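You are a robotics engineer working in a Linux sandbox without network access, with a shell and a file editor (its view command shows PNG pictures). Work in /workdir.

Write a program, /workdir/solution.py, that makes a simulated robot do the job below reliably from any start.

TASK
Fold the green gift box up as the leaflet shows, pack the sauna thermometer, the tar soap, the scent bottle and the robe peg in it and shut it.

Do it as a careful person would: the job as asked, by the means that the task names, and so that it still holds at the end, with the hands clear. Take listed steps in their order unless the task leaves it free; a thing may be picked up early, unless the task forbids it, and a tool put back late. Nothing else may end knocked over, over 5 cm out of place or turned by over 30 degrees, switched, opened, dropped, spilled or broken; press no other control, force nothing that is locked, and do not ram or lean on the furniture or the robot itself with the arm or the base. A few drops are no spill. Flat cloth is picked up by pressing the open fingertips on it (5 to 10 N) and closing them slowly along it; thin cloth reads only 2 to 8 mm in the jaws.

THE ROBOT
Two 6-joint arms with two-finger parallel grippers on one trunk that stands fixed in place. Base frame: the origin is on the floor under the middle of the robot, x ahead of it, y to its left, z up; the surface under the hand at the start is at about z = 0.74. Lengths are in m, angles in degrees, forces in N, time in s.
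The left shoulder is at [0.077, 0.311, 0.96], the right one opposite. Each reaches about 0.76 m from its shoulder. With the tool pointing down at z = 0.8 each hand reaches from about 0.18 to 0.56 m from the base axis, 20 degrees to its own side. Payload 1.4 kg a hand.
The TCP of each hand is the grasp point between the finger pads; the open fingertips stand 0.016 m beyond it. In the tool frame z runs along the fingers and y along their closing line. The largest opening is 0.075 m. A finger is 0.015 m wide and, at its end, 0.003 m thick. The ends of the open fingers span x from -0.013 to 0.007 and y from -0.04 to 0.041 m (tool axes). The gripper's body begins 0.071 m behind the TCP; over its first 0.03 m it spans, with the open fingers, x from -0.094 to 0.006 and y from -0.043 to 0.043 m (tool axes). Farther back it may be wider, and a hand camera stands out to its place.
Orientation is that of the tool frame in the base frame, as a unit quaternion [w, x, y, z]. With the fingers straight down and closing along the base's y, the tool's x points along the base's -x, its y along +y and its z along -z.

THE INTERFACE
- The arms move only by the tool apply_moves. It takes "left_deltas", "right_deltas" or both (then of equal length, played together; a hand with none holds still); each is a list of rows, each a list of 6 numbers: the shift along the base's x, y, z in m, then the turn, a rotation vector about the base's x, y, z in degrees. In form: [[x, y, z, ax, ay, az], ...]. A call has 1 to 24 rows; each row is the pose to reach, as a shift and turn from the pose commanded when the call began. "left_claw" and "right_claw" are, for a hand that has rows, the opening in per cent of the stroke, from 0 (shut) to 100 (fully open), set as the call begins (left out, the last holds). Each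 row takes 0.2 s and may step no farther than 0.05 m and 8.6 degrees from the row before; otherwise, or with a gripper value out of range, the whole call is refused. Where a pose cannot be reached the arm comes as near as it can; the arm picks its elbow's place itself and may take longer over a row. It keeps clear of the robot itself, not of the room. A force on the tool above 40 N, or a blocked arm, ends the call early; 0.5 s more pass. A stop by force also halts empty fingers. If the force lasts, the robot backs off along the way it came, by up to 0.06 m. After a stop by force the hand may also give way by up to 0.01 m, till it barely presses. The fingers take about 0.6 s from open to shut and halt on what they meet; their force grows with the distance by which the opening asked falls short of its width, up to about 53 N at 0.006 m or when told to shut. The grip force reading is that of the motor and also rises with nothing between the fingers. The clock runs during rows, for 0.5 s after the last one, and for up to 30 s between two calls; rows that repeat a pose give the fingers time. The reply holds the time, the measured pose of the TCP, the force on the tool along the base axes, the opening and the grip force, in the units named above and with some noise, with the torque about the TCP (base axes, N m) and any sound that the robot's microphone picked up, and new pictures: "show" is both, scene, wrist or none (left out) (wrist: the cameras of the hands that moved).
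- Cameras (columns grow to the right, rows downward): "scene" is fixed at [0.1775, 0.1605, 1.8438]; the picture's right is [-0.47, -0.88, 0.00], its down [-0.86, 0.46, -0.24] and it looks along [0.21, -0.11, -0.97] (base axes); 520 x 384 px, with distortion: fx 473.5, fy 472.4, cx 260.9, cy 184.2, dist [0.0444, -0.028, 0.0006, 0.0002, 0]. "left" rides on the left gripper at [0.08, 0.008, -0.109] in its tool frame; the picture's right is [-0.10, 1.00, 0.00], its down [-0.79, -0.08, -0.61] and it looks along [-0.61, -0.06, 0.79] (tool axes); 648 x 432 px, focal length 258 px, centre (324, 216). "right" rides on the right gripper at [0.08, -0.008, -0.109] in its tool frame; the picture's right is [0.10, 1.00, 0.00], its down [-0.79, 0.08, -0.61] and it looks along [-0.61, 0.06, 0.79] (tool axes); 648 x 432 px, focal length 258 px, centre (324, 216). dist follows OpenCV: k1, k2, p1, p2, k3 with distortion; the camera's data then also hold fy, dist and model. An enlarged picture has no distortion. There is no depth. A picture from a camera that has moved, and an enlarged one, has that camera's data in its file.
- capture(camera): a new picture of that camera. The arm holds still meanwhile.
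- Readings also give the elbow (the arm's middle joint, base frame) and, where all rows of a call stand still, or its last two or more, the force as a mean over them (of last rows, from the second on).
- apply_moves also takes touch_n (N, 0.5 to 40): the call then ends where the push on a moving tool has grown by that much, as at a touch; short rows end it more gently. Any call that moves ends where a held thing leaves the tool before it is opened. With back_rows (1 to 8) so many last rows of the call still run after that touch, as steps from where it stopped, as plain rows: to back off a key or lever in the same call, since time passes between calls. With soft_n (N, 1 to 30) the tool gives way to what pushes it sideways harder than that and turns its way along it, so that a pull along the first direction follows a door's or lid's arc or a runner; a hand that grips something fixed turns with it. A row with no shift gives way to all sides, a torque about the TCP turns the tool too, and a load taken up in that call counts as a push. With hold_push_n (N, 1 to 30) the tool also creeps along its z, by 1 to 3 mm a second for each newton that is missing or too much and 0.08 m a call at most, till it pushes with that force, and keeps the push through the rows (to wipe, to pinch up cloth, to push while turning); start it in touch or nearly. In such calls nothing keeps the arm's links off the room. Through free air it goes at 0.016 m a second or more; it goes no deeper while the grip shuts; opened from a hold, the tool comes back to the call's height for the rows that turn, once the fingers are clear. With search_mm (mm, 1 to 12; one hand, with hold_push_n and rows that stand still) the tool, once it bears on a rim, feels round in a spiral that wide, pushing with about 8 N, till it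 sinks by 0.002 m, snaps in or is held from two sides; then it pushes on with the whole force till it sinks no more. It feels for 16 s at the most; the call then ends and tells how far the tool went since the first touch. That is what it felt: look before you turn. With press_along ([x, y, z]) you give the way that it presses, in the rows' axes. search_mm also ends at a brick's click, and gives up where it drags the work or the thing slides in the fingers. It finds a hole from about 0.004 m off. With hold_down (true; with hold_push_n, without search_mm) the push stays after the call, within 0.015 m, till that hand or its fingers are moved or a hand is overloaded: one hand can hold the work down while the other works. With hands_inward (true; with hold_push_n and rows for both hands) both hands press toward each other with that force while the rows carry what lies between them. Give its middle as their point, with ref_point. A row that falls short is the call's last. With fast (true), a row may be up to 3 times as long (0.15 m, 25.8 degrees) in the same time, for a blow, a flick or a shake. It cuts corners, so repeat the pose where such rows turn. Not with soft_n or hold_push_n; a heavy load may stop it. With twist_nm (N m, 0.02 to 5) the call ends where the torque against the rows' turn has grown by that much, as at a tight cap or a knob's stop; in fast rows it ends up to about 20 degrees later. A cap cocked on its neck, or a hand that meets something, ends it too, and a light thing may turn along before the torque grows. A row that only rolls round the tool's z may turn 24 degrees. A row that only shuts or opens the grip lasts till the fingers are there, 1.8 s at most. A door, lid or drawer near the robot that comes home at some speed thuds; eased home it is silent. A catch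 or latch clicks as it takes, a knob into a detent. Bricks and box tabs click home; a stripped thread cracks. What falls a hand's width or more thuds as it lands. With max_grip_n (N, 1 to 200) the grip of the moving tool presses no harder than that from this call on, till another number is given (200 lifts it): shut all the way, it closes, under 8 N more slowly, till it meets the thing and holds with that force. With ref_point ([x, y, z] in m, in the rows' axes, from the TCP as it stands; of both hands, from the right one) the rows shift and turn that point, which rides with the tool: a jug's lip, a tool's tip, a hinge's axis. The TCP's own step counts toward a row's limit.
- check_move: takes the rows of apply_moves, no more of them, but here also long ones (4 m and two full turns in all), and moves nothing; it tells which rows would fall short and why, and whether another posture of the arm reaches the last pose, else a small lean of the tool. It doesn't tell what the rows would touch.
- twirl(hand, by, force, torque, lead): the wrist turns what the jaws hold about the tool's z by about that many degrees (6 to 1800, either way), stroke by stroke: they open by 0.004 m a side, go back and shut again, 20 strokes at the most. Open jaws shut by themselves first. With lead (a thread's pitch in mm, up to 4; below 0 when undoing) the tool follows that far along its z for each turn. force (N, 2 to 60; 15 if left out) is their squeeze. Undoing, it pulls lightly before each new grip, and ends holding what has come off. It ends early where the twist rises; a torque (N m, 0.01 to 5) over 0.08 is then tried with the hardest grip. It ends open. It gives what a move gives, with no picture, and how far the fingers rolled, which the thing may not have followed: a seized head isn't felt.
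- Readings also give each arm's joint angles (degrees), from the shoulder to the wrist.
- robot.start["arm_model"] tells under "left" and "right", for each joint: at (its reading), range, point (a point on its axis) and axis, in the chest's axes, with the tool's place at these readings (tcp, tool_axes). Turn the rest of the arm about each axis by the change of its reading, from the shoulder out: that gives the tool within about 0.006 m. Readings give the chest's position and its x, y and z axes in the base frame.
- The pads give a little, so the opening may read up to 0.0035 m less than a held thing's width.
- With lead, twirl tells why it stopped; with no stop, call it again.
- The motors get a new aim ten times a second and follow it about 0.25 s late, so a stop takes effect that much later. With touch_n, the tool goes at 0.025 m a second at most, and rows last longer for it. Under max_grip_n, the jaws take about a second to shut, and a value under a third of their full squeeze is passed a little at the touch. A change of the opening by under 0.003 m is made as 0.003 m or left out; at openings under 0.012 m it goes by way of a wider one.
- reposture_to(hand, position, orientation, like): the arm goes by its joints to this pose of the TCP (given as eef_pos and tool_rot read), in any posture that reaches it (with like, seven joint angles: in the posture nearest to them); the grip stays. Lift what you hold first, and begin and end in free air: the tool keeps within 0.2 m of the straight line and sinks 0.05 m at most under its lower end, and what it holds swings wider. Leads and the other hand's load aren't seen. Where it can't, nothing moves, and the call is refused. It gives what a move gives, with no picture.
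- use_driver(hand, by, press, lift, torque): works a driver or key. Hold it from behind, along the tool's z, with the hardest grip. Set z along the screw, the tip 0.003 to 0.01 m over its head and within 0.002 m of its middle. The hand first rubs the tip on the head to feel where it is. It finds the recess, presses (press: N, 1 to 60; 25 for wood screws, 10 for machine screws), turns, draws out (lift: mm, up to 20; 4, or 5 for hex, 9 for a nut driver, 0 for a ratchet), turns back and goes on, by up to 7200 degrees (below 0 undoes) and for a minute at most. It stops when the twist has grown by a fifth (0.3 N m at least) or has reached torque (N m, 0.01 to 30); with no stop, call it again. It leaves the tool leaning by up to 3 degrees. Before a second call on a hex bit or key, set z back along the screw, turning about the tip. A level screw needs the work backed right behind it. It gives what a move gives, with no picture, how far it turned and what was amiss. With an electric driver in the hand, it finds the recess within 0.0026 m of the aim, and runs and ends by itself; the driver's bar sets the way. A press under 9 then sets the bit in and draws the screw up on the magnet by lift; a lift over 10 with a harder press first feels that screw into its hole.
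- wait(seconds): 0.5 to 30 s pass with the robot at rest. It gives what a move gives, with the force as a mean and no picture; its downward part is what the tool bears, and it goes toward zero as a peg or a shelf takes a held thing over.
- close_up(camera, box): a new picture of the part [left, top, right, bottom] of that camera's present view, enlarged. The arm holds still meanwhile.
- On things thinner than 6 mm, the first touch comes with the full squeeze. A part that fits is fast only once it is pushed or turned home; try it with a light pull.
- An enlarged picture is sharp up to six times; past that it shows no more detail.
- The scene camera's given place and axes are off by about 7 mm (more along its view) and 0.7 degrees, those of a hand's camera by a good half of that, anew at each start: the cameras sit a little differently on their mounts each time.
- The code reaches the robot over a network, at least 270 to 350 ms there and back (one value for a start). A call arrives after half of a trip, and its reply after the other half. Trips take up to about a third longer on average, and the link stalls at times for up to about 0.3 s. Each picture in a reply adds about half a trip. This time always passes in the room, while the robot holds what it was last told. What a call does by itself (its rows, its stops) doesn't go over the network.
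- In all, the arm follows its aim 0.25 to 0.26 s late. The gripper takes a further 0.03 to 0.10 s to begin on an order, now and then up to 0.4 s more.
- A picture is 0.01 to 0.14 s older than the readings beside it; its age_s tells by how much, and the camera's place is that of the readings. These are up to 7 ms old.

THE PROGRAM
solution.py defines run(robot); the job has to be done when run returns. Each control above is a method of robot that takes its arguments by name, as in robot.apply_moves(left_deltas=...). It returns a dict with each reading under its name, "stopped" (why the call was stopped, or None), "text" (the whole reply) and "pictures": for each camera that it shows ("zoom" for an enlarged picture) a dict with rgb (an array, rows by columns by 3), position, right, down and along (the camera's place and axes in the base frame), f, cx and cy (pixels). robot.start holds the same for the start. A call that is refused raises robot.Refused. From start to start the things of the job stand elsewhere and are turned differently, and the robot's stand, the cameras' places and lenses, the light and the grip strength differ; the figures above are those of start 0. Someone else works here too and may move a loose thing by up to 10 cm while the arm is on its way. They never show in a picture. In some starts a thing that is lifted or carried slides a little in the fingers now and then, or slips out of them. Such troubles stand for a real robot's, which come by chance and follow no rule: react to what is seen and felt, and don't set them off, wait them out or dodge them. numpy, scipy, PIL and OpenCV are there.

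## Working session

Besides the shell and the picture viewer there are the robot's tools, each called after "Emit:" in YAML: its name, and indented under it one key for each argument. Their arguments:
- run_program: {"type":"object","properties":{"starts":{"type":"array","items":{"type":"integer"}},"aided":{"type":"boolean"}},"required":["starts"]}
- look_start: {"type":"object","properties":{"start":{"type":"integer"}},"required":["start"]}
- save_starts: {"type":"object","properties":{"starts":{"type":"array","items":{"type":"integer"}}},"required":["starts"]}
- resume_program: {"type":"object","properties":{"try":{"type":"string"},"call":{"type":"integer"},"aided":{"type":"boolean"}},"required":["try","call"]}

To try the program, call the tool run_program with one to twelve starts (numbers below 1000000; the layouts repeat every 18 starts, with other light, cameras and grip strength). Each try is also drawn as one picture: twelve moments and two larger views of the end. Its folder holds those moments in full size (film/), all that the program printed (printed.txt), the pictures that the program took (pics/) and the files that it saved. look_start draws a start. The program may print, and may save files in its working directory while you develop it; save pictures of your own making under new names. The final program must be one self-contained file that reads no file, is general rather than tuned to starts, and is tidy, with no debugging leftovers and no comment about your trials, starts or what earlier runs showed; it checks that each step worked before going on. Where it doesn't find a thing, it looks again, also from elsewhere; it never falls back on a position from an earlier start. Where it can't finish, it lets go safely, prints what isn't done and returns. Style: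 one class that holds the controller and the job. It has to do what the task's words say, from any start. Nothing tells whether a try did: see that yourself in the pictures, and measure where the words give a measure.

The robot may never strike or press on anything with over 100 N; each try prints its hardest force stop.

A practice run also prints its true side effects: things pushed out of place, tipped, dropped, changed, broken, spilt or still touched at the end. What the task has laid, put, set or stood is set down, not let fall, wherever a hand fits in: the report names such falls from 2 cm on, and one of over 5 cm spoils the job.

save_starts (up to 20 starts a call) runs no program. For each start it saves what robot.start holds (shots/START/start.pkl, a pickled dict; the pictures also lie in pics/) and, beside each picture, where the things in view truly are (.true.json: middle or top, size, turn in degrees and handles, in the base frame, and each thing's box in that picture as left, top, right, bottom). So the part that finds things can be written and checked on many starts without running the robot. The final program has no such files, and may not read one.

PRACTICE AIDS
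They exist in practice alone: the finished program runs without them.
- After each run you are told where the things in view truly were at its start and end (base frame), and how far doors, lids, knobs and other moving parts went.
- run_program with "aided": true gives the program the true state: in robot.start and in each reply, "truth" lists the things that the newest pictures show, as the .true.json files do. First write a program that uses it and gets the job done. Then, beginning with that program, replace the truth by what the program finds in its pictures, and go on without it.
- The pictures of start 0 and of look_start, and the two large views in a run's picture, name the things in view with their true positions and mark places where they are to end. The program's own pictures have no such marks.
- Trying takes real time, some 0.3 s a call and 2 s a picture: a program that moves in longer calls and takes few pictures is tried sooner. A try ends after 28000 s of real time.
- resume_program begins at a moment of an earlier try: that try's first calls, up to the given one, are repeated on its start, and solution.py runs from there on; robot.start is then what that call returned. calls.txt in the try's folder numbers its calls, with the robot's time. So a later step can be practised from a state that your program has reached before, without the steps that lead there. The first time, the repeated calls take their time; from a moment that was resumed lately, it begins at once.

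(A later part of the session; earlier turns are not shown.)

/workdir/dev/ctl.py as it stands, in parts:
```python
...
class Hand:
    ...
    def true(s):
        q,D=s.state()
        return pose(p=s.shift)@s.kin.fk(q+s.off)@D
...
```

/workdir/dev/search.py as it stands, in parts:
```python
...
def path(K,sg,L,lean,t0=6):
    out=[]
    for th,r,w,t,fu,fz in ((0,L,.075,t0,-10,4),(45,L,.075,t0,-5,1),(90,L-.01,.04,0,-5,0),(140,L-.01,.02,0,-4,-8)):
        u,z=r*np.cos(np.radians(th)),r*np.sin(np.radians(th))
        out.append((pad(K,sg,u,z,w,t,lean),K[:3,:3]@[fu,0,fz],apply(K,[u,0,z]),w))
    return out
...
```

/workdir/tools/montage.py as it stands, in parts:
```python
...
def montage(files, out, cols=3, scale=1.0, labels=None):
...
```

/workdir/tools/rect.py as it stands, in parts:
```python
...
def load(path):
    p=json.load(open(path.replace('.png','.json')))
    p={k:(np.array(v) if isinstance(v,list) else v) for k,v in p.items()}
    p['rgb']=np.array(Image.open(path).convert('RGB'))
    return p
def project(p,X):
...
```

View /workdir/view/a.png

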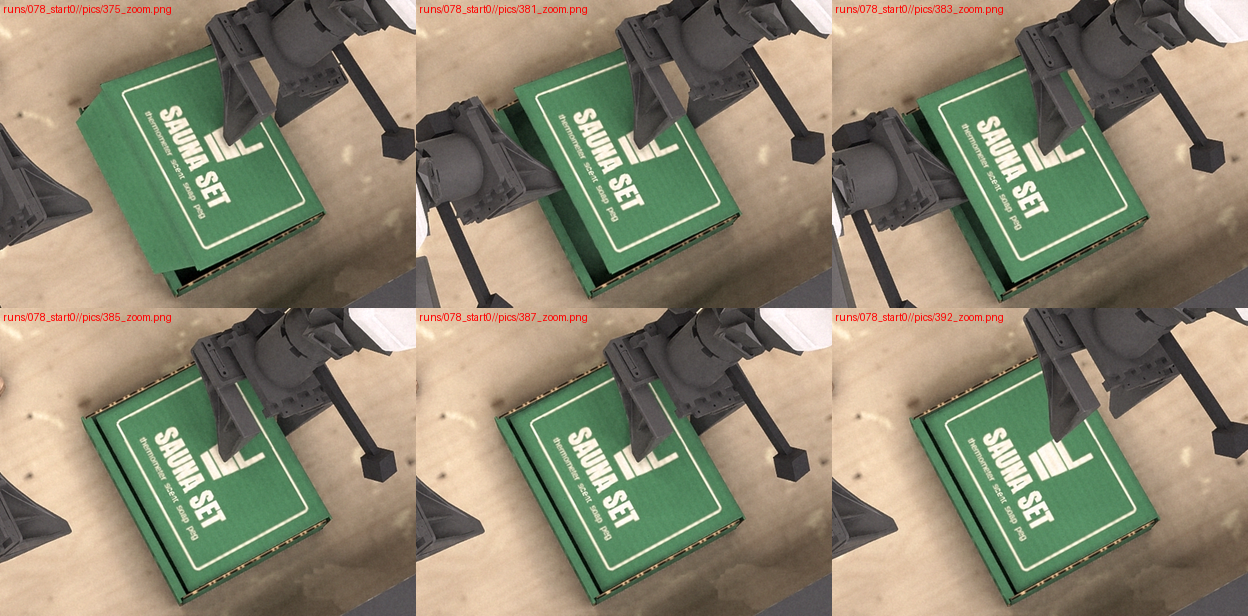

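```bash
cd /workdir; cat dev/fold1.py dev/shape.py dev/dry.py dev/x_cal.py; cat tools/montage.py
```

```text
from ctl import *
INV={v:k for k,v in NAMES.items()}
LEN={'front':.1015,'back':.2409,'lid':.1927,'sideL':.0485,'sideR':.0485,'flap':.0397,'wingL':.04,'wingR':.04,'inner':.0467,'top':.0534,'fearL':.0604,'fearR':.0604,'bearL':.0555,'bearR':.0555}
class Crease:
    def __init__(s,C,h,key,at,sg):
        """at: coordinate along the hinge (box x or y); sg: +1 if the tool's +y finger is the outer one"""
        s.C,s.h,s.key,s.at,s.sg=C,h,key,at,sg; s.L=LEN[key]; s.lean=0; s.refresh()
    def refresh(s):
        C=s.C; C.B=C.tbox(); par,pv,ax,_=PANELS[s.key]
        u=np.cross(Z,ax); p=pv*[1,1,0]+np.abs(ax)*s.at
        s.K=C.B@pose(np.stack([u,np.cross(Z,u),Z],1),p)
    def ang(s): return s.C.truth[INV[s.key]]['now']
    def P(s,x,z=.003): return apply(s.K,[x,0,z])
    def V(s,x,z): return s.K[:3,:3]@[x,0,z]
    def T(s,a,w,t,z=.003):
        """inner pad tip at -a; t>0: outer finger is lower"""
        R=s.K[:3,:3]@rot(Y,t)@rot(X,s.lean)@np.stack([Y*s.sg,X*s.sg,-Z],1)
        return pose(R,s.P(-a,z+.007*abs(np.sin(np.radians(s.lean)))))@pose(p=[0,s.sg*w/2,0])
    def rep(s,tag):
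        h=s.h; T=inv(s.K)@h.tip; w=h.width; i=apply(T,[0,-s.sg*w/2,0])*1000; o=apply(T,[0,s.sg*w/2,0])*1000
        f=h.force@s.K[:3,:3]; tq=np.array(s.C.r[h.name+'_ft_torque'])@s.K[:3,1]
        b=(apply(inv(s.K),s.C.box()[:3,3])-apply(inv(s.K),s.C.B[:3,3]))[0]*1000
        print(f"{tag:8s} th {s.ang():5.1f} w {w*1000:.1f} g {s.C.r[h.name+'_finger_force']:.0f} in {i[0]:.1f},{i[2]:.1f} out {o[0]:.1f},{o[2]:.1f} t {np.degrees(np.arctan2(i[2]-o[2],o[0]-i[0])):.1f} F {f[0]:.0f},{f[2]:.0f} M {tq:.2f} box {b:.0f}")
    def W(s,a,n,S=0,M=0):
        """wrench: n on the inner tip, S inward, M folding torque"""
        return (s.V(-S,-n),s.P(-a),-s.K[:3,1]*M)
    def go(s,a,w,t,n,S=0,M=0,z=.003,**kw):
        return s.C.move(s.h,(s.T(a,w,t,z),*s.W(a,n,S,M)),**kw)
    def land(s,a,n):
        s.refresh(); w=a+s.L*np.cos(np.radians(s.ang()))+.002; wo=min(.075,w+.008)
        s.C.move(s.h,[s.T(a,wo,3,.008),s.T(a,wo,3),(s.T(a,wo,3),*s.W(a,n))],step=.012,dF=6,claw=wo/.00075,max_grip_n=200)
        s.go(a,w,3,n,claw=0,max_grip_n=7,hold=2); s.rep('grip')
    def release(s,a,t):
        s.C.move(s.h,[(s.T(a,.07,t*.7),*s.W(a,10)),(s.T(a,.075,0),*s.W(a,3)),s.T(a,.075,0,.007)],max_grip_n=200,claw=100,dF=6,step=.012); s.rep('open')
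from ctl import *
def grid(x,y,z,d):
    ax=[np.linspace(a,b,max(1,int(round((b-a)/d))+1)) if b>a else [a] for a,b in (x,y,z)]
    return np.stack(np.meshgrid(*ax),-1).reshape(-1,3)
def spheres(w,p=None):
    """centres and radii in the tip frame"""
    S=[]
    for s in (1,-1):
        for d,o in ((.004,.002),(.02,.004),(.04,.008),(.06,.012)):
            for x in np.linspace(.006-o,-.007-1.2*d+o,2+int(d/.02)): S.append([x,s*(w/2+o),-d,o])
    S+=[[*c,.018] for c in grid((-.085,-.012),(-.042,.042),(-.095,-.095),.028)]
    S+=[[-.044,0,z,.034] for z in (-.13,-.155,-.18)]
    S+=[[.085,y,-.13,.022] for y in (-.012,.012)]+[[x,0,-.15,.012] for x in (0,.025,.05)]
    return np.array(S)
def body(kin,q,w):
    T,J,_=kin.fk(q,True); S=spheres(w)
    A=[[*(J[4]*(1-k)+J[3]*k),.036] for k in (0,.5,1)]+[[*(J[3]*(1-k)+J[2]*k),.036] for k in (.2,.4,.6,.8,1)]
    return np.r_[np.c_[apply(T@TIP,S[:,:3]),S[:,3]],A]
def between(A,B): return (np.linalg.norm(A[:,None,:3]-B[None,:,:3],axis=-1)-A[:,None,3]-B[None,:,3]).min()
def platform(A,top=.86,bot=.80):
    d=np.stack([A[:,0]-.16,np.maximum(A[:,2]-top,bot-A[:,2])],1)
    return (np.linalg.norm(np.maximum(d,0),axis=1)+np.minimum(d.max(1),0)-A[:,3]).min()
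if __name__=='__main__':
    import re
    st=pickle.load(open('/workdir/shots/0/start.pkl','rb'))
    K={h:Kin(st['arm_model'][h],pose(p=[0,0,.96])) for h in ('left','right')}
    G=[]
    for a,b,t in pickle.load(open('/workdir/runs/033_start0/coll.pkl','rb')):
        m=[re.search(h+r' hand would fall short: row 2 \(row 2: the arm would meet the other arm; short by ([\d.]+) m',t) for h in ('left','right')]
        if 'row 1' in t or 'body' in t: continue
        if 'every' in t: sh=[0,0]; hit=0
        elif m[0] or m[1]: sh=[float(x.group(1)) if x else 0 for x in m]; hit=1
        else: continue
        B=[body(K[h],K[h].ik(T@inv(TIP))[0],.075) for h,T in (('left',pose(p=[0,sh[0],0])@a[1]),('right',pose(p=[0,-sh[1],0])@b[1]))]
        G.append((hit,between(*B)*1000))
    G=np.array(G); print(len(G),np.percentile(G[G[:,0]>0,1],[1,5,25,50,75,95,99]),np.sort(G[G[:,0]==0,1])[:10])
    for yaw,x,z in ((0,.17,.74),(0,.265,.72),(0,.265,.70),(45,.211,.74),(45,.235,.72),(90,.226,.74),(135,.273,.74)):
        q=K['left'].ik(tool([x,.05,z],yaw)@inv(TIP))[0]; B=body(K['left'],q,.075)
        print(yaw,x,z,[round(platform(B,t)*1000) for t in (.84,.85,.86,.87,.88)])
"""python dev/dry.py : runs solution.py kinematically, reporting tight margins"""
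import sys; sys.path.insert(0,'/workdir/dev')
import ex, ctl, shape, traceback, os, builtins
from ex import *
os.makedirs('/tmp/dry',exist_ok=True); os.chdir('/tmp/dry')
class Fake:
    Refused=Exception
    def __init__(s): s.start=dict(pickle.load(open('/workdir/shots/0/start.pkl','rb')))
    def wait(s,**k): return {}
    def check_move(s,**k): return {'text':'every'}
    def close_up(s,**k): return {'pictures':{'zoom':None}}
P=builtins.print
def send(s,Q,**kw):
    worst=[1e9]*4; at=None
    for n in ('left','right'):
        if n+'_claw' in kw: s.hands[n].width=kw[n+'_claw']*.00075
    for items in zip(*Q.values()):
        for h,(q,F) in zip(Q,items): h.q,h.F=q,F
        b={h:[shape.body(h.kin,x,h.width) for x in (h.q,cq(h))] for h in (s.L,s.R)}
        for h in Q:
            r=h.kin.rng; m=np.min([np.minimum(x-h.off-r[:,0],r[:,1]-x+h.off) for x in (h.q,cq(h))],0)
            if m.min()<worst[0]: worst[0]=m.min(); at=(h.name,int(m.argmin())+1,h.q.round())
            worst[1]=min(worst[1],*[shape.platform(x,.85)*1000 for x in b[h]])
            worst[3]=min(worst[3],160-h.q[2])
        worst[2]=min(worst[2],*[shape.between(x,y)*1000 for x,y in zip(*b.values())])
    for h in Q: h.qr=h.q-h.off-h.sag(h.q); h.read=h.kin.fk(h.qr)
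    if worst[0]<4 or worst[1]<12 or worst[2]<15 or worst[3]<8:
        P('TIGHT',[f'{f.name}:{f.lineno}' for f in traceback.extract_stack() if f.name not in('send','go','move','<module>')],'joint %.0f plat %.0f gap %.0f elbow %.0f'%tuple(worst),at)
    s.r={**s.r,'stopped':None}; return s.r
Ctl.send=send
Ctl.tbox=lambda s:s.B
Ctl.snap=lambda s,c:None
if len(sys.argv)<2: builtins.print=lambda *a,**k:None
ns={}; exec(compile(open('/workdir/solution.py').read(),'solution','exec'),ns)
try: ns['run'](Fake()); P('dry ok')
except Exception as e: P('FAIL',[f'{f.name}:{f.lineno}' for f in traceback.extract_tb(e.__traceback__)],repr(e))
import sys; sys.path.insert(0,'/workdir/dev')
from ctl import *
def calib(C,key):
    C.B=C.box(); c=C.B[:3,3]; rng=np.random.default_rng(1)
    C.go(left=tool([.33,.42,.95]),right=tool([.33,-.42,.95]),joint=True)
    for h,sg in ((C.R,-1),(C.L,1)):
        for w in (100,):
            C.move(h,h.goal,claw=w,hold=3); C.measure_tips(h)
        C.move(h,tool(c+[0,0,.1],-sg*45),claw=0,joint=True)
        for k in range(12):
            while True:
                T=tool(c+[rng.uniform(-.1,.14),rng.uniform(-.12,.12),rng.uniform(.04,.12)],yaw=-sg*45+rng.uniform(-90,90),tilt=rng.uniform(0,35),toward=-sg*60+rng.uniform(-180,180))
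                q,ok=h.solve(T,h.kin.at); E=apply(T,[[-.1,0,-.15],[.1,0,-.12]])
                if ok and E[:,0].max()<c[0]+.2 and E[:,0].min()>.2 and np.abs(q[5])<105 and q[3]<82: break
            C.move(h,T,joint='home',hold=2)
            C.view(h)
        C.move(h,tool([.33,sg*.42,.95]),joint='home')
    C.calibrate()
    pickle.dump({'B':C.B,'left':(C.L.off,C.L.mount,C.L.shift),'right':(C.R.off,C.R.mount,C.R.shift)},open(f'cal_{key}.pkl','wb'))
    pickle.dump({h.name:(h.views,h.tips) for h in (C.L,C.R)},open('views.pkl','wb'))
def run(robot):
    C=Ctl(robot); calib(C,0)
    for h,sg in ((C.R,-1),(C.L,1)):
      for pb in ([0,0,0],[0,.30,0],[0,.35,0]) if sg<0 else ([0,0,0],[0,-.16,0],[0,-.21,0]):
        p=apply(C.B,pb)
        C.move(h,tool(p+[0,0,.04],-sg*20),joint='home')
        o=[]
        for z in (.006,-.003,-.008,-.02):
            C.move(h,tool(p+[0,0,z],-sg*20),step=.003,hold=2)
            o.append((round((h.tip[2,3]-p[2])*1000,1).item(),h.force[2].item()))
        print(h.name,pb,o)
        C.move(h,tool(p+[0,0,.04],-sg*20))
      C.move(h,tool([.33,sg*.42,.95]),joint='home')
import sys
from PIL import Image, ImageDraw
def montage(files, out, cols=3, scale=1.0, labels=None):
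    ims=[Image.open(f).convert('RGB') if isinstance(f,str) else f for f in files]
    ims=[i.resize((int(i.width*scale),int(i.height*scale)),Image.LANCZOS) for i in ims]
    w=max(i.width for i in ims);h=max(i.height for i in ims)
    rows=(len(ims)+cols-1)//cols
    M=Image.new('RGB',(w*cols,h*rows))
    for k,i in enumerate(ims):
        M.paste(i,((k%cols)*w,(k//cols)*h))
        lab = labels[k] if labels else (files[k][-34:] if isinstance(files[k],str) else str(k))
        ImageDraw.Draw(M).text(((k%cols)*w+3,(k//cols)*h+3),lab,fill=(255,0,0))
    M.save(out)
if __name__=='__main__':
    montage(sys.argv[4:],sys.argv[1],int(sys.argv[2]),float(sys.argv[3]))
```

```bash
cd /workdir; for d in runs/078_start0 runs/069_start0 runs/061_start0 runs/055_start0 runs/052_start0 runs/037_start0; do echo $d; ls -l --time-style=full-iso $d/solution.py $d/film.png $d/calls.txt | awk '{print $7,$9}'; tail -1 $d/calls.txt; ls -l --time-style=full-iso $d/pics | awk '{print $7}' | sed -n '2p;$p'; done; ls runs | head -20; head -30 runs/078_start0/calls.txt | cut -c1-200
```

```text
runs/078_start0
00:00:00.000000000 runs/078_start0/calls.txt
00:00:00.000000000 runs/078_start0/film.png
11:12:16.246618061 runs/078_start0/solution.py
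320 751.2 s close_up
00:00:00.000000000
00:00:00.000000000
runs/069_start0
00:00:00.000000000 runs/069_start0/calls.txt
00:00:00.000000000 runs/069_start0/film.png
10:48:48.677298239 runs/069_start0/solution.py
289 668.0 s close_up
00:00:00.000000000
00:00:00.000000000
runs/061_start0
00:00:00.000000000 runs/061_start0/calls.txt
00:00:00.000000000 runs/061_start0/film.png
10:27:24.115215969 runs/061_start0/solution.py
185 422.6 s close_up
00:00:00.000000000
00:00:00.000000000
runs/055_start0
00:00:00.000000000 runs/055_start0/calls.txt
00:00:00.000000000 runs/055_start0/film.png
10:18:20.503459818 runs/055_start0/solution.py
141 338.7 s close_up
00:00:00.000000000
00:00:00.000000000
runs/052_start0
00:00:00.000000000 runs/052_start0/calls.txt
00:00:00.000000000 runs/052_start0/film.png
10:10:45.549720570 runs/052_start0/solution.py
76 191.6 s apply_moves
00:00:00.000000000
00:00:00.000000000
runs/037_start0
00:00:00.000000000 runs/037_start0/calls.txt
00:00:00.000000000 runs/037_start0/film.png
09:28:27.650753935 runs/037_start0/solution.py
14 28.8 s apply_moves
00:00:00.000000000
00:00:00.000000000
002_start0
003_start0
004_start0
005_start0
006_start0
007_start0
008_start0
009_start0
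010_start0
011_start0
012_start0
013_start0
014_start0
015_start0
016_start0
017_start0
018_start0
019_start0
020_start0
021_start0
1 3.7 s apply_moves
2 5.8 s apply_moves
3 8.0 s apply_moves
4 10.1 s apply_moves
5 10.4 s close_up
6 12.1 s apply_moves
7 14.9 s apply_moves
8 17.9 s apply_moves
9 20.0 s apply_moves
10 21.8 s apply_moves
11 23.9 s apply_moves
12 24.2 s close_up
13 25.9 s apply_moves
14 28.8 s apply_moves
15 29.2 s close_up
16 31.8 s apply_moves
17 34.7 s apply_moves
18 36.1 s apply_moves
19 37.6 s apply_moves
20 40.3 s apply_moves
21 45.1 s wait
22 48.0 s apply_moves
23 49.4 s apply_moves
24 53.5 s apply_moves
25 53.8 s close_up
26 58.2 s apply_moves
27 60.9 s apply_moves
28 61.2 s close_up
29 65.4 s apply_moves
30 68.1 s apply_moves
```

```bash
cd /workdir; python3 tools/montage.py view/a.png 4 0.75 $(for i in 0 1 2 3 4 5 6 7 8 9 10 11 12 13 14 15 16 17; do ls shots/$i/pics/*scene.png; done); ls shots/0 shots/0/pics
```

```text
shots/0:
pics
start.pkl

shots/0/pics:
000_left.json
000_left.png
000_left.true.json
000_right.json
000_right.png
000_right.true.json
000_scene.json
000_scene.png
000_scene.true.json
```

View /workdir/view/a.png

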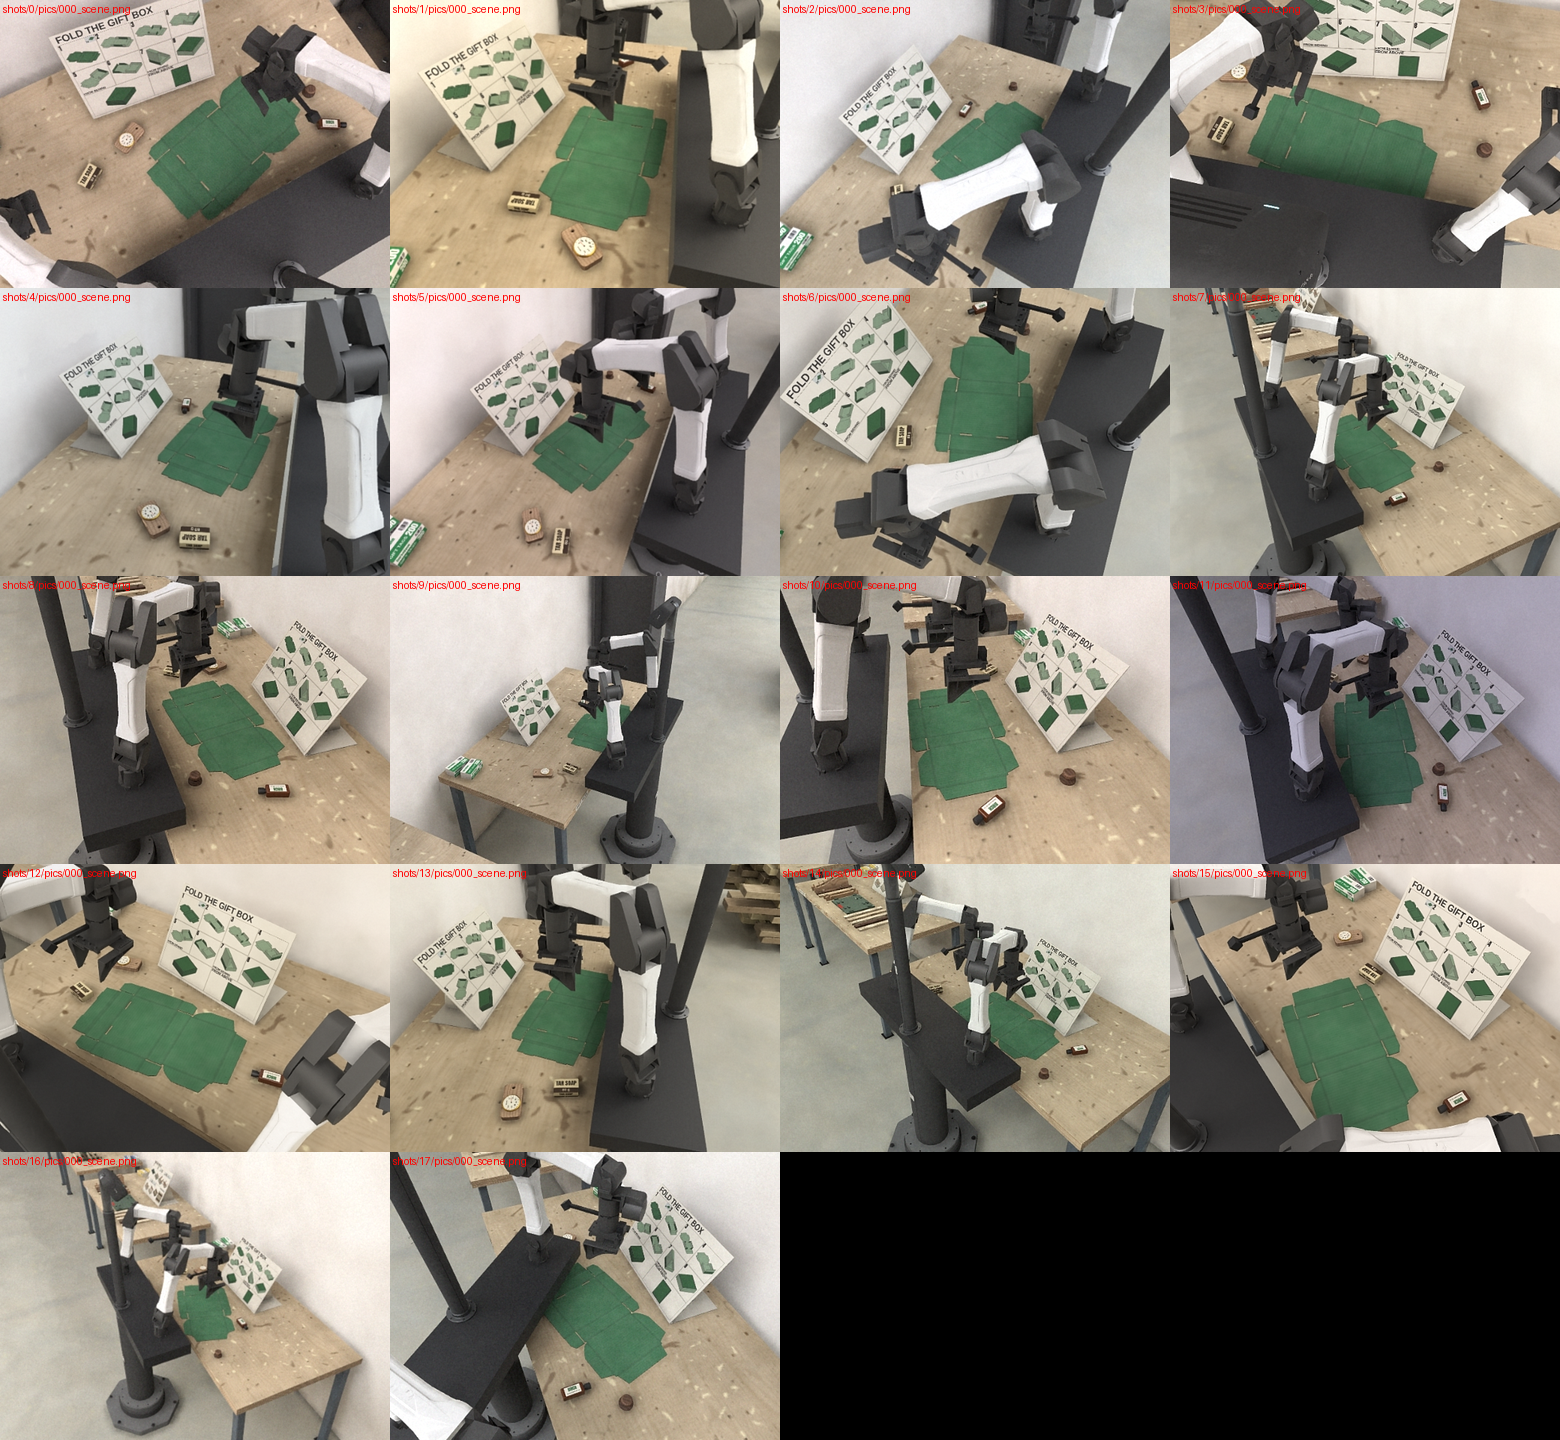

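```bash
cd /workdir; cat tools/rect.py; python3 - <<'E'
import json,pickle,glob,numpy as np
for i in range(18):
    T={}
    for f in glob.glob(f'shots/{i}/pics/*.true.json'):
        d=json.load(open(f))
        for t in (d if isinstance(d,list) else d.get('things',d)):
            T[t['name']]=t
    st=pickle.load(open(f'shots/{i}/start.pkl','rb'))
    print(i,[(k[:9],v['centre'][:2],v.get('yaw')) for k,v in T.items() if not k.startswith('green gift box ') ], T.get('green gift box',{}).get('centre'), np.round(st['chest position'],3))
print(T['green gift box']); print([k for k in st])
E
```

```text
import numpy as np, cv2, json
from PIL import Image
def load(path):
    p=json.load(open(path.replace('.png','.json')))
    p={k:(np.array(v) if isinstance(v,list) else v) for k,v in p.items()}
    p['rgb']=np.array(Image.open(path).convert('RGB'))
    return p
def project(p,X):
    d=X-p['position']
    x=d@p['right'];y=d@p['down'];z=d@p['along']
    z=np.where(z>1e-3,z,1e-3)
    x=x/z;y=y/z
    if 'dist' in p:
        k1,k2,p1,p2,k3=p['dist'];r=x*x+y*y;g=1+k1*r+k2*r*r+k3*r**3
        x,y=x*g+2*p1*x*y+p2*(r+2*x*x),y*g+p1*(r+2*y*y)+2*p2*x*y
    return np.stack([p['cx']+p['f']*x,p['cy']+p.get('fy',p['f'])*y],-1)
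def rectify(p,c,yaw,xr,yr,res,z):
    a=np.radians(yaw);ex=np.array([np.cos(a),np.sin(a),0]);ey=np.array([-np.sin(a),np.cos(a),0])
    xs=np.arange(xr[0],xr[1],res);ys=np.arange(yr[0],yr[1],res)
    # image: columns = box y, rows = box x
    X=np.array([c[0],c[1],z])+xs[:,None,None]*ex+ys[None,:,None]*ey
    uv=project(p,X).astype(np.float32)-0.5
    im=cv2.remap(p['rgb'],uv[...,0],uv[...,1],cv2.INTER_CUBIC)
    h,w=p['rgb'].shape[:2]
    ok=(uv[...,0]>1)&(uv[...,0]<w-2)&(uv[...,1]>1)&(uv[...,1]<h-2)
    return im,ok
0 [('green gif', [0.347, 0.009], -166.0), ('sauna the', [0.52, 0.206], 115.0), ('tar soap', [0.466, 0.365], -55.0), ('scent bot', [0.255, -0.38], -120.0), ('robe peg', [0.385, -0.379], 104.0)] [0.347, 0.009, 0.741] [0.   0.   0.96]
1 [('green gif', [0.334, -0.017], -4.0), ('sauna the', [0.341, 0.368], 136.0), ('tar soap', [0.502, 0.288], 4.0), ('scent bot', [0.358, -0.509], -128.0), ('robe peg', [0.424, -0.341], -98.0)] [0.334, -0.017, 0.741] [-0.   -0.    0.96]
2 [('green gif', [0.35, 0.085], 165.0), ('sauna the', [0.409, 0.457], -136.0), ('tar soap', [0.53, 0.381], 133.0), ('scent bot', [0.516, -0.092], -89.0), ('robe peg', [0.389, -0.323], -73.0)] [0.35, 0.085, 0.741] [ 0.   -0.    0.96]
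3 [('green gif', [0.283, 0.065], 171.0), ('sauna the', [0.444, 0.355], -81.0), ('tar soap', [0.264, 0.345], 167.0), ('scent bot', [0.508, -0.36], 28.0), ('robe peg', [0.347, -0.393], -178.0)] [0.283, 0.065, 0.741] [0.   0.   0.96]
4 [('green gif', [0.392, -0.123], 171.0), ('sauna the', [0.467, 0.199], -40.0), ('tar soap', [0.35, 0.219], 15.0), ('scent bot', [0.566, -0.317], 102.0), ('robe peg', [0.469, -0.534], 0.0)] [0.392, -0.123, 0.741] [0.   0.   0.96]
5 [('green gif', [0.439, 0.141], 165.0), ('sauna the', [0.452, 0.487], 131.0), ('tar soap', [0.348, 0.497], -70.0), ('scent bot', [0.321, -0.305], -9.0), ('robe peg', [0.514, -0.332], -39.0)] [0.439, 0.141, 0.741] [-0.    0.    0.96]
6 [('green gif', [0.339, 0.028], -161.0), ('sauna the', [0.472, 0.338], 115.0), ('tar soap', [0.53, 0.205], -64.0), ('scent bot', [0.543, -0.381], 51.0), ('robe peg', [0.35, -0.356], -102.0)] [0.339, 0.028, 0.741] [ 0.   -0.    0.96]
7 [('green gif', [0.347, 0.041], -173.0), ('sauna the', [0.426, 0.404], -173.0), ('tar soap', [0.325, 0.31], -125.0), ('scent bot', [0.332, -0.353], 179.0), ('robe peg', [0.576, -0.272], 136.0)] [0.347, 0.041, 0.741] [ 0.   -0.    0.96]
8 [('green gif', [0.41, 0.033], -175.0), ('sauna the', [0.527, 0.305], -162.0), ('tar soap', [0.351, 0.326], 142.0), ('scent bot', [0.442, -0.377], 161.0), ('robe peg', [0.246, -0.259], -102.0)] [0.41, 0.033, 0.741] [0.   0.   0.96]
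9 [('green gif', [0.319, -0.081], -179.0), ('sauna the', [0.419, 0.393], -154.0), ('tar soap', [0.307, 0.306], -5.0), ('scent bot', [0.532, -0.308], -69.0), ('robe peg', [0.352, -0.49], -126.0)] [0.319, -0.081, 0.741] [ 0.   -0.    0.96]
10 [('green gif', [0.371, -0.048], -178.0), ('sauna the', [0.454, 0.31], 174.0), ('tar soap', [0.556, 0.216], -146.0), ('scent bot', [0.398, -0.431], -150.0), ('robe peg', [0.629, -0.374], -124.0)] [0.371, -0.048, 0.741] [-0.    0.    0.96]
11 [('green gif', [0.365, -0.073], 163.0), ('sauna the', [0.505, 0.329], 37.0), ('tar soap', [0.295, 0.256], -58.0), ('scent bot', [0.448, -0.431], -119.0), ('robe peg', [0.493, -0.339], 128.0)] [0.365, -0.073, 0.741] [-0.   -0.    0.96]
12 [('green gif', [0.404, 0.191], -172.0), ('sauna the', [0.599, 0.398], 109.0), ('tar soap', [0.409, 0.433], -102.0), ('scent bot', [0.44, -0.223], 104.0), ('robe peg', [0.558, -0.327], 171.0)] [0.404, 0.191, 0.741] [0.   0.   0.96]
13 [('green gif', [0.316, -0.011], 172.0), ('sauna the', [0.388, 0.331], 103.0), ('tar soap', [0.252, 0.268], -169.0), ('scent bot', [0.36, -0.403], -164.0), ('robe peg', [0.615, -0.389], 8.0)] [0.316, -0.011, 0.741] [ 0.   -0.    0.96]
14 [('green gif', [0.365, -0.029], -174.0), ('sauna the', [0.694, 0.162], 120.0), ('tar soap', [0.257, 0.306], -16.0), ('scent bot', [0.486, -0.429], 154.0), ('robe peg', [0.285, -0.439], 101.0)] [0.365, -0.029, 0.741] [-0.    0.    0.96]
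15 [('green gif', [0.414, 0.114], 165.0), ('sauna the', [0.652, 0.414], 158.0), ('tar soap', [0.616, 0.229], 102.0), ('scent bot', [0.525, -0.254], 172.0), ('robe peg', [0.484, -0.328], 115.0)] [0.414, 0.114, 0.741] [-0.    0.    0.96]
16 [('green gif', [0.424, -0.039], 161.0), ('sauna the', [0.564, 0.272], 8.0), ('tar soap', [0.442, 0.314], -45.0), ('scent bot', [0.527, -0.314], -89.0), ('robe peg', [0.3, -0.457], -117.0)] [0.424, -0.039, 0.741] [-0.    0.    0.96]
17 [('green gif', [0.257, 0.26], -121.0), ('sauna the', [0.057, 0.525], 85.0), ('tar soap', [0.196, 0.553], -101.0), ('scent bot', [0.358, -0.057], 43.0), ('robe peg', [0.501, -0.034], 138.0)] [0.257, 0.26, 0.741] [ 0.   -0.    0.96]
{'name': 'green gift box', 'centre': [0.257, 0.26, 0.741], 'size': [0.203, 0.163, 0.003], 'yaw': -121.0, 'tilt': 0, 'foot_top_z': [0.74, 0.743], 'box': [210, 0, 409, 168]}
['stopped', 'text', 't', 'left_eef_pos', 'left_tool_rot', 'left_contact_force', 'left_ft_torque', 'left_grip_width', 'left_finger_force', 'left_joint angles', 'left_elbow', 'right_eef_pos', 'right_tool_rot', 'right_contact_force', 'right_ft_torque', 'right_grip_width', 'right_finger_force', 'right_joint angles', 'right_elbow', 'chest position', 'chest axes', 'pictures', 'arm_model']
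```

```bash
cd /workdir; cat > tools/maps.py <<'E'
import sys; sys.path.insert(0,'/workdir/tools'); sys.path.insert(0,'/workdir/dev')
from rect import *; from montage import montage
import glob
res=.004
def one(i):
    xs=np.arange(.85,-.05,-res); ys=np.arange(.7,-.7,-res)
    X=np.stack(np.broadcast_arrays(xs[:,None],ys[None,:],.74),-1)
    out=np.zeros(X.shape,np.uint8); best=np.zeros(X.shape[:2])
    for c in ('scene','left','right'):
        p=load(f'shots/{i}/pics/000_{c}.png'); uv=project(p,X).astype(np.float32)-.5; h,w=p['rgb'].shape[:2]
        ok=(uv[...,0]>1)&(uv[...,0]<w-2)&(uv[...,1]>1)&(uv[...,1]<h-2)&((X-p['position'])@p['along']>.05)
        im=cv2.remap(p['rgb'],uv[...,0],uv[...,1],cv2.INTER_LINEAR)
        s=ok*(1+(im.mean(2)>75)*(2 if c=='scene' else 1))
        if c!='scene': s=s*(uv[...,1]<250)
        m=s>best; out[m]=im[m]; best=np.maximum(best,s)
    f=lambda x,y:(int((.7-y)/res),int((.85-x)/res))
    for x in (.16,.5,.6): cv2.line(out,f(x,.7),f(x,-.7),(255,0,0) if x==.16 else (0,0,255),1)
    for y in (-.3,0,.3): cv2.line(out,f(.85,y),f(-.05,y),(0,0,255),1)
    return Image.fromarray(out)
montage([one(i) for i in range(18)],'view/a.png',4,1.1,[str(i) for i in range(18)])
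E
python3 tools/maps.py
```

```text
(no output)
```

View /workdir/view/a.png

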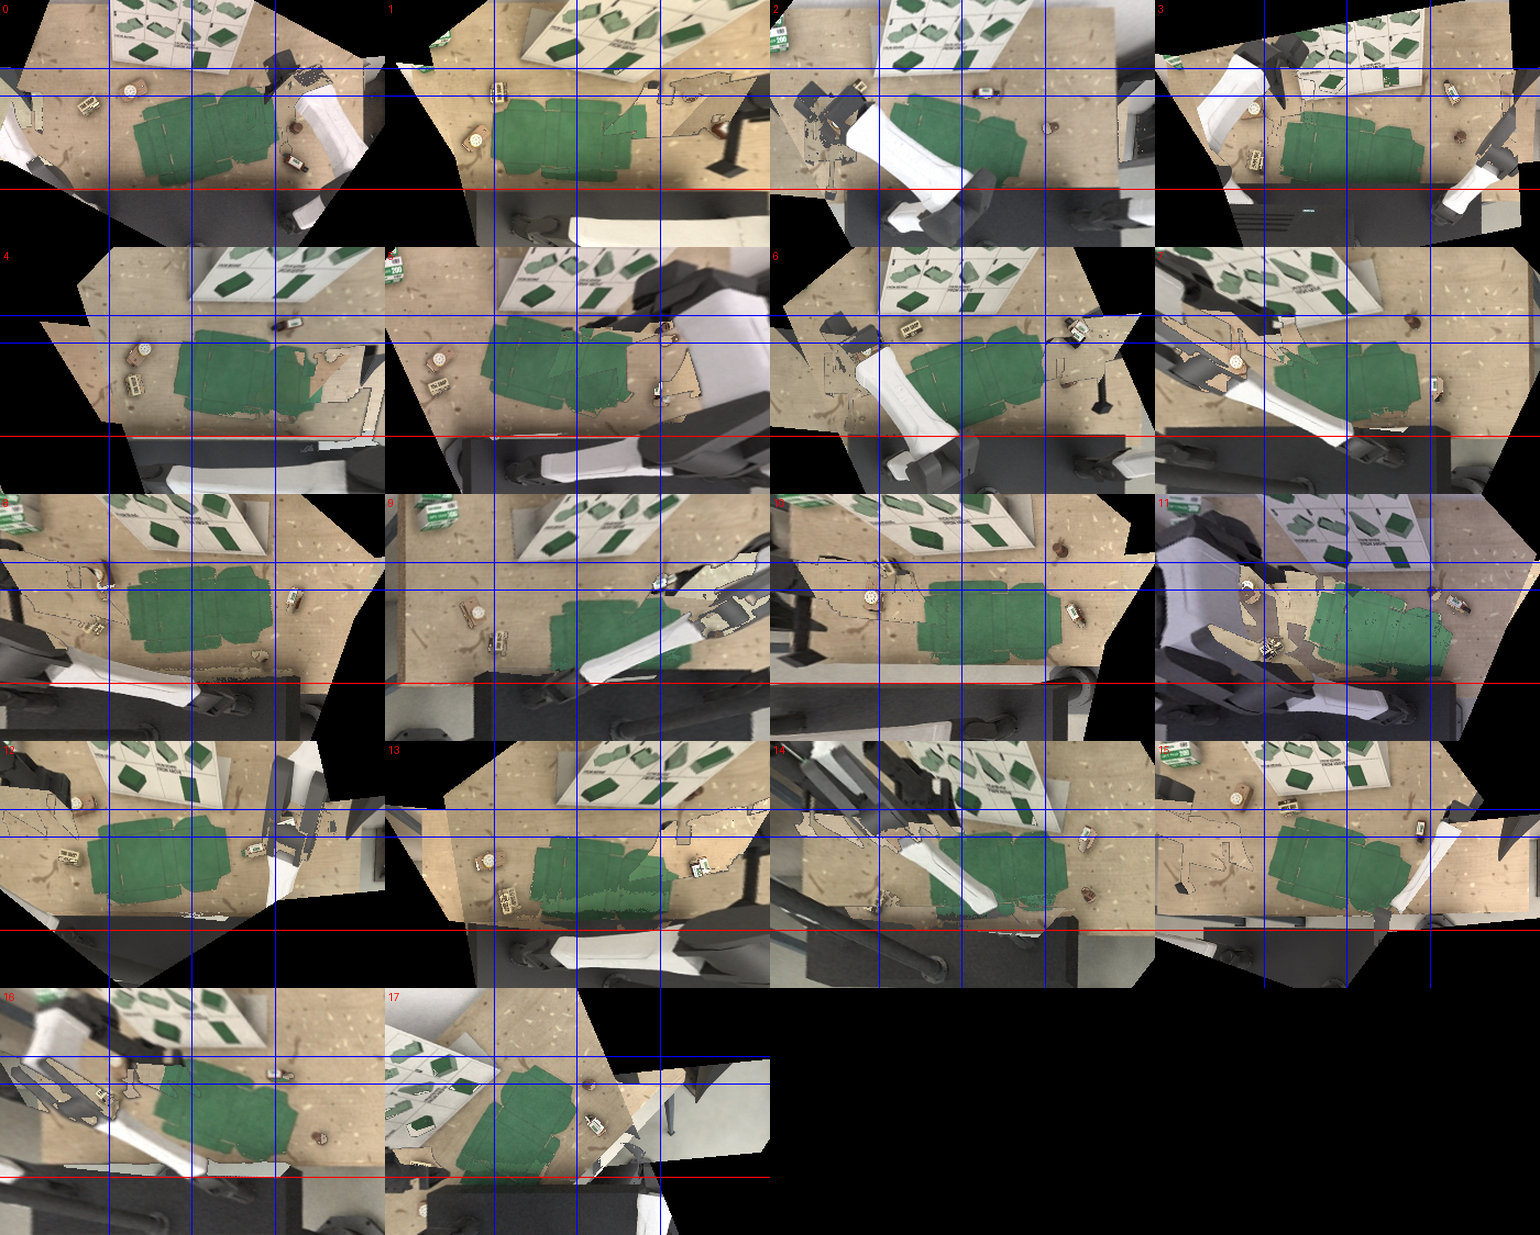

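```bash
cd /workdir; for r in 049 052 055 058 060 061 065 068 069 076; do echo "== $r"; tail -n +3 runs/${r}_start0/solution.py; done; echo; cat runs/*/printed.txt | grep -h -E "TEXT|STOPPED" | sed -E 's/[0-9.]+/N/g' | sort | uniq -c | sort -rn | cut -c1-330 | head -14
```

```text
== 049
def run(robot):
    C=begin(robot,'048_start0/nip'); L,R=C.L,C.R
    Th=tool(apply(C.B,[.015,.015,.003]),-62,27,80)
    hold(C,R,Th,n=20,claw=0); look(C); print(C.state())
    S=Sweep(C,L,R,'sideL',-.045,1,-17,Th,N=20,t0=8); S.come(); S.rise(); S.over(); print(C.state())
    unhold(C,R); park(C,L,R); look(C); mark(C,'far')
    shift(C,L,'sideL',-.02,1,.38,.05,173); park(C,L); look(C); mark(C,'shift')
    nip(C,L,'sideR',-.03,-1); park(C,L); look(C); mark(C,'nip')
    Th=tool(apply(C.B,[-.044,.01,.003]),45,29,122)
    hold(C,R,Th,n=20,claw=0); look(C); print(C.state())
    S=Sweep(C,L,R,'sideR',-.01,-1,10,Th,N=20,t0=8); S.come(); S.rise(); S.over(); print(C.state())
    unhold(C,R); park(C,L,R); look(C); mark(C,'near')
== 052
def run(robot):
    C=begin(robot,'050_start0/shift'); L,R=C.L,C.R
    nip(C,R,'sideR',.03,1,lean=6,n=22); park(C,R); look(C); mark(C,'nip')
    Th=tool(apply(C.B,[-.044,.01,.003]),45,29,122)
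    hold(C,R,Th,n=20,claw=0); look(C); print(C.state())
    S=Sweep(C,L,R,'sideR',-.01,-1,10,Th,N=20,t0=8); S.come(); S.rise(); S.over(); print(C.state())
    unhold(C,R); park(C,L,R); look(C); mark(C,'near')
    hold(C,R,btool(C,[0,185,3],0),n=15)
    ear(C,L,'fearL',f=.7)
    ear(C,L,'fearR',f=.7)
    unhold(C,R); park(C,L,R); look(C); mark(C,'fears')
    hold(C,L,btool(C,[0,-160,3],-90,20,-90),n=15)
    ear(C,R,'bearL',f=.7)
    ear(C,R,'bearR',f=.7)
    unhold(C,L); park(C,L,R); look(C); mark(C,'ears')
== 055
def run(robot):
    C=begin(robot,'052_start0/near'); L,R=C.L,C.R
    shift(C,L,'sideR',0,-1,.378,0.005,180); park(C,L); mark(C,'mid')
    hold(C,R,btool(C,[0,185,3],0),n=15)
    ear2(C,L,'fearR',[(-40,50,0,0),(0,66,12,0),(60,70,12,-50),(120,70,5,-90)])
    ear2(C,L,'fearL',[(0,20,8,-50),(45,50,8,-70),(90,80,10,-60),(150,85,15,0)])
    unhold(C,R); park(C,L,R); look(C); mark(C,'fears')
    hold(C,L,btool(C,[0,-160,3],-90,20,-90),n=15)
    ear2(C,R,'bearR',[(-40,-50,0,0),(0,-62,12,0),(60,-66,12,50),(120,-66,5,90)])
    ear2(C,R,'bearL',[(0,-20,8,50),(45,-50,8,70),(90,-72,10,60),(150,-72,15,0)]); mark(C,'bears')
    nudge(C,R,'sideR',50,70)
    nudge(C,R,'sideL',50,70,20,70)
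    unhold(C,L); park(C,L,R); look(C); mark(C,'ears')
    nip(C,L,'top',.022,1,wait=0,a=.016,n=27,t=-30); park(C,L); look(C); mark(C,'lift')
== 058
def run(robot):
    C=begin(robot,'055_start0/lift'); L,R=C.L,C.R
    K,P,step,top=roll2(C,L,R); look(C); mark(C,'flat')
    step([top(105,44,0),top(120,42,0)],claw=44/.75)
    step([top(135,35,0)],claw=35/.75)
    step([top(150,27,0)],claw=27/.75,max_grip_n=20)
    step([top(165,18,0,f=4)],claw=18/.75,hold=1)
    step([top(180,10,0,f=0)],claw=0,hold=3); look(C); mark(C,'shut')
    step([top(180,10,0,f=0),top(180,10,0,f=0)],claw=18/.75,hold=3)
    step([top(180,10,0,f=0)],claw=50/.75,hold=3)
    unhold(C,R); park(C,L,R); look(C); print(C.state())
== 060
def run(robot):
    C=begin(robot,'058_start0/shut'); L,R=C.L,C.R
    K,P,step=rollkit(C,L)
    for g in (25,30,40,200):
        step([P(-17,17,20,0)],claw=0,max_grip_n=g,hold=8)
    step([P(-14,17,16,0)],hold=20)
    for t in (12,0,12,0):
        step([P(-10,17,12,t)],hold=3)
    look(C); mark(C,'shut')
    step([P(-10,17,12,0)],claw=18/.75,hold=3)
    step([P(-10,17,12,0)],claw=26/.75,hold=3)
== 061
def run(robot):
    C=begin(robot,'060_start0/shut'); L,R=C.L,C.R
    K,P,step=rollkit(C,L)
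    for t in (-8,0,-12,0):
        step([P(-8,20,10,t)],hold=3)
    step([P(-15,20,24,0)],claw=24/.75,hold=1)
    step([P(-15,65,24,0)])
    step([P(-3,65,0,0)],claw=0,hold=2)
    for f in (5,10,18,26):
        step([P(-3,51,0,0,0,-f)],hold=3)
    step([P(-3,51,0,0),P(-3,70,0,0)])
    unhold(C,R); park(C,L,R); look(C); mark(C,'front')
    print([ (k,{a:b for a,b in v.items() if a!='box'}) for k,v in C.truth.items() if k in ('inner wall','inside','green gift box')])
== 065
def run(robot):
    C=begin(robot,'061_start0/front'); L,R=C.L,C.R
    shift(C,L,'front',0,1,.345,.2,180)
    nip2(C,L,'wingL',.2,1,lean=-8)
    Th=btool(C,[19,258,3],-62,27,80); hold(C,R,Th,n=20,claw=0)
    S=Sweep(C,L,R,'wingL',.198,1,-17,Th,20,8); S.come(); S.rise(); over2(S)
    unhold(C,R); park(C,L,R); look(C); mark(C,'farwing')
    shift(C,L,'front',0,1,.38,.22,180); park(C,L)
    nip2(C,R,'wingR',.2,1,lean=6); park(C,R)
    Th=btool(C,[-45,238,3],45,29,122); hold(C,R,Th,n=20,claw=0)
    S=Sweep(C,L,R,'wingR',.2,-1,10,Th,20,8); S.come(); S.rise(); over2(S)
    unhold(C,R); park(C,L,R); look(C); mark(C,'nearwing')
== 068
def run(robot):
    C=begin(robot,'065_start0/farwing'); L,R=C.L,C.R
    shift(C,L,'front',0,1,.38,.23,175); park(C,L)
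    for i in range(3):
        nip3(C,R,'wingR',.2,1,lean=6)
        if angs(C)['wingR']>3: break
    park(C,R)
    Th=btool(C,[-30,260,3],0,29,115); hold(C,R,Th,n=18,claw=0)
    S=Sweep(C,L,R,'wingR',.195,-1,15,Th,18,8); S.come(); S.rise(H=8); over2(S,end=165)
    unhold(C,R); park(C,L,R); look(C); mark(C,'nearwing')
    nip3(C,R,'flap',0,-1)
    Th=btool(C,[0,185,3],0,35,-90); hold(C,L,Th,n=18,claw=0)
    S=Sweep(C,R,L,'flap',0,-1,0,Th,18,12); S.come(); S.rise(H=8); over2(S,end=168)
    unhold(C,L); park(C,L,R); look(C); mark(C,'flap')
== 069
def run(robot):
    C=begin(robot,'068_start0/flap'); L,R=C.L,C.R
    Th=btool(C,[-42,228,3],35,29,122); hold(C,R,Th,n=14,claw=0)
    S=Sweep(C,L,R,'wingR',.195,-1,18,Th,14,8); S.come(); S.step([S.pad(.04,.02,.075,0),S.face(60,2,.075),S.face(80,3,.075)]); over3(S,end=160)
    unhold(C,R); park(C,L,R); look(C)
    shift(C,L,'front',0,1,.35,.0,180); mark(C,'ready')
    K=Crease(C,L,'front',0,1); T=K.T(.003,0,0,.024)
    C.move(L,up(T,.055),claw=50,joint='home',max_grip_n=200); C.move(L,T,step=.02); C.move(L,T,claw=0,hold=2)
    def P(y,z,t,f=(0,0)): return (btool(C,[0,y,z],0,t,90),bvec(C,[0,*f]))
    def step(way,**kw):
        C.move(R,way,**{'step':.015,**kw})
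        print('e',((R.tip[:3,3]-R.goal[:3,3])@C.B[:3,:3]*1000).round(),'F',(R.force@C.B[:3,:3]).round(),A(C,'back','lid','flap','wingL','wingR'),C.state()[:45],gp(C))
    C.move(R,P(300,60,20)[0],claw=0,joint='home')
    step([P(300,3,20),P(288,3,20),P(286,3,20,(-3,1))])
    def arc(b,d,f): a=np.radians(b); return P(81.5+202*np.cos(a)+3-d*.36,202*np.sin(a)-d+2,20,f)
    step([arc(3,3,(-4,1.5)),arc(7,8,(-3.5,1.5)),arc(15,12,(-3,1.5))])
    step([arc(b,15,(-2,1)) for b in (25,35,45)])
    step([arc(b,20,(-2,.5)) for b in (55,65,75)])
    def on(b,l,t,f=2,d=132): p,n=lidpt(b,l,d,2); return P(*p,t,n*f)
    step([on(85,0,20),on(85,12,20),on(85,25,20)])
    mark(C,'standing'); look(C,[0,0,.1],130)
== 076
def run(robot):
    C=begin(robot,'068_start0/nearwing'); L,R=C.L,C.R; P,step,on=lidkit(C)
    Th=btool(C,[-42,228,3],35,29,122); hold(C,R,Th,n=14,claw=0)
    S=Sweep(C,L,R,'wingR',.195,-1,18,Th,14,8); S.come(); S.step([S.pad(.04,.02,.075,0),S.face(60,2,.075),S.face(80,3,.075)]); over3(S,end=160,press=6)
    unhold(C,R); park(C,L,R); look(C); mark(C,'wings')
    nip3(C,R,'flap',0,-1)
    Th=btool(C,[0,185,3],0,35,-90); hold(C,L,Th,n=18,claw=0)
    S=Sweep(C,R,L,'flap',0,-1,0,Th,18,12); S.come(); S.rise(H=8); S.step([S.face(90,4),S.face(102,4)],claw=40,hold=1); S.step([S.face(70,0),S.face(45,0),S.pad(.04,.08,.03,0)],step=.015)
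    unhold(C,L); park(C,L,R); look(C)
    shift(C,L,'front',0,1,.35,.0,180); mark(C,'ready')
    raise_lid(C); look(C,[0,0,.05],90); mark(C,'half')
    def Lp(y,z,f=0): return (btool(C,[0,y,z],0,50,-90),bvec(C,[0,f,0]))
    H=L.goal; step([H,H@pose(p=[0,0,-.03])],h=L,dF=5,claw=24)
    step(Lp(-120,72),h=L,claw=0)
    step([on(90,65,20),on(90,74,20,1.5)],hold=1); C.B=C.tbox(); mark(C,'low')
    step([Lp(-90,76,1),Lp(-70,72,3)],h=L,step=.008,hold=1); look(C,[0,0,.05],90)
    C.go(left=[Lp(-70,59,2)],right=[on(90,85,20,3)],step=.005,hold=1); print(C.state())
    step([Lp(-100,65),Lp(-120,90)],h=L); look(C,[0,0,.05],90); mark(C,'tucked')
    step([on(90,88,20,4),on(90,90,20,6),on(90,91,20,10)],hold=2); look(C,[0,0,.05],90); mark(C,'down')
    step([on(90,88,20,0),on(90,80,20,0)]); step([on(90,60,20,0)]); waits(C,30); look(C,[0,0,.05],90); print(C.state())

     23    TEXT ['stops so far: N']
     10    TEXT ['left hand out of reach, approached as far as the arm can: row N (row N: the arm would meet the other arm; short by N m and N degrees)']
      8    TEXT ['stopped in row N (left hand): the force on the tool passed its limit at N N (the readings are from after the stop); the commanded pose is now the measured one']
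      8    TEXT ["right hand out of reach, approached as far as the arm can: row N (row N: the arm would meet the robot's body; short by N m and N degrees)"]
      8    STOPPED stopped in row N (right hand): the arm was blocked (hand on something outside); the commanded pose is now the measured one
      8    STOPPED stopped in row N (left hand): the force on the tool passed its limit at N N (the readings are from after the stop); the commanded pose is now the measured one
      6    TEXT ['stopped in row N (right hand): the arm was blocked (hand on something outside); the commanded pose is now the measured one']
      6    TEXT ["left hand out of reach, approached as far as the arm can: row N (row N: the arm would meet the robot's body; short by N m and N degrees)"]
      4    TEXT ['stopped in row N (left hand): the held thing left the tool; the commanded pose is now the measured one']
      4    STOPPED stopped in row N (left hand): the held thing left the tool; the commanded pose is now the measured one
      3    TEXT ['right hand out of reach, approached as far as the arm can: row N (row N: the arm would meet the other arm; short by N m and N degrees)']
      2    TEXT ['stopped in row N (left hand): the arm was blocked; the commanded pose is now the measured one']
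      2    TEXT ["right hand out of reach, approached as far as the arm can: row N (row N: the arm would meet the robot's body; short by N m and N degrees)", 'stopped in row N (right hand): the arm was blocked (hand on something outside); the commanded pose is now the measured one']
      2    STOPPED stopped in row N (right hand): the force on the tool passed its limit at N N (the readings are from after the stop); the commanded pose is now the measured one
```

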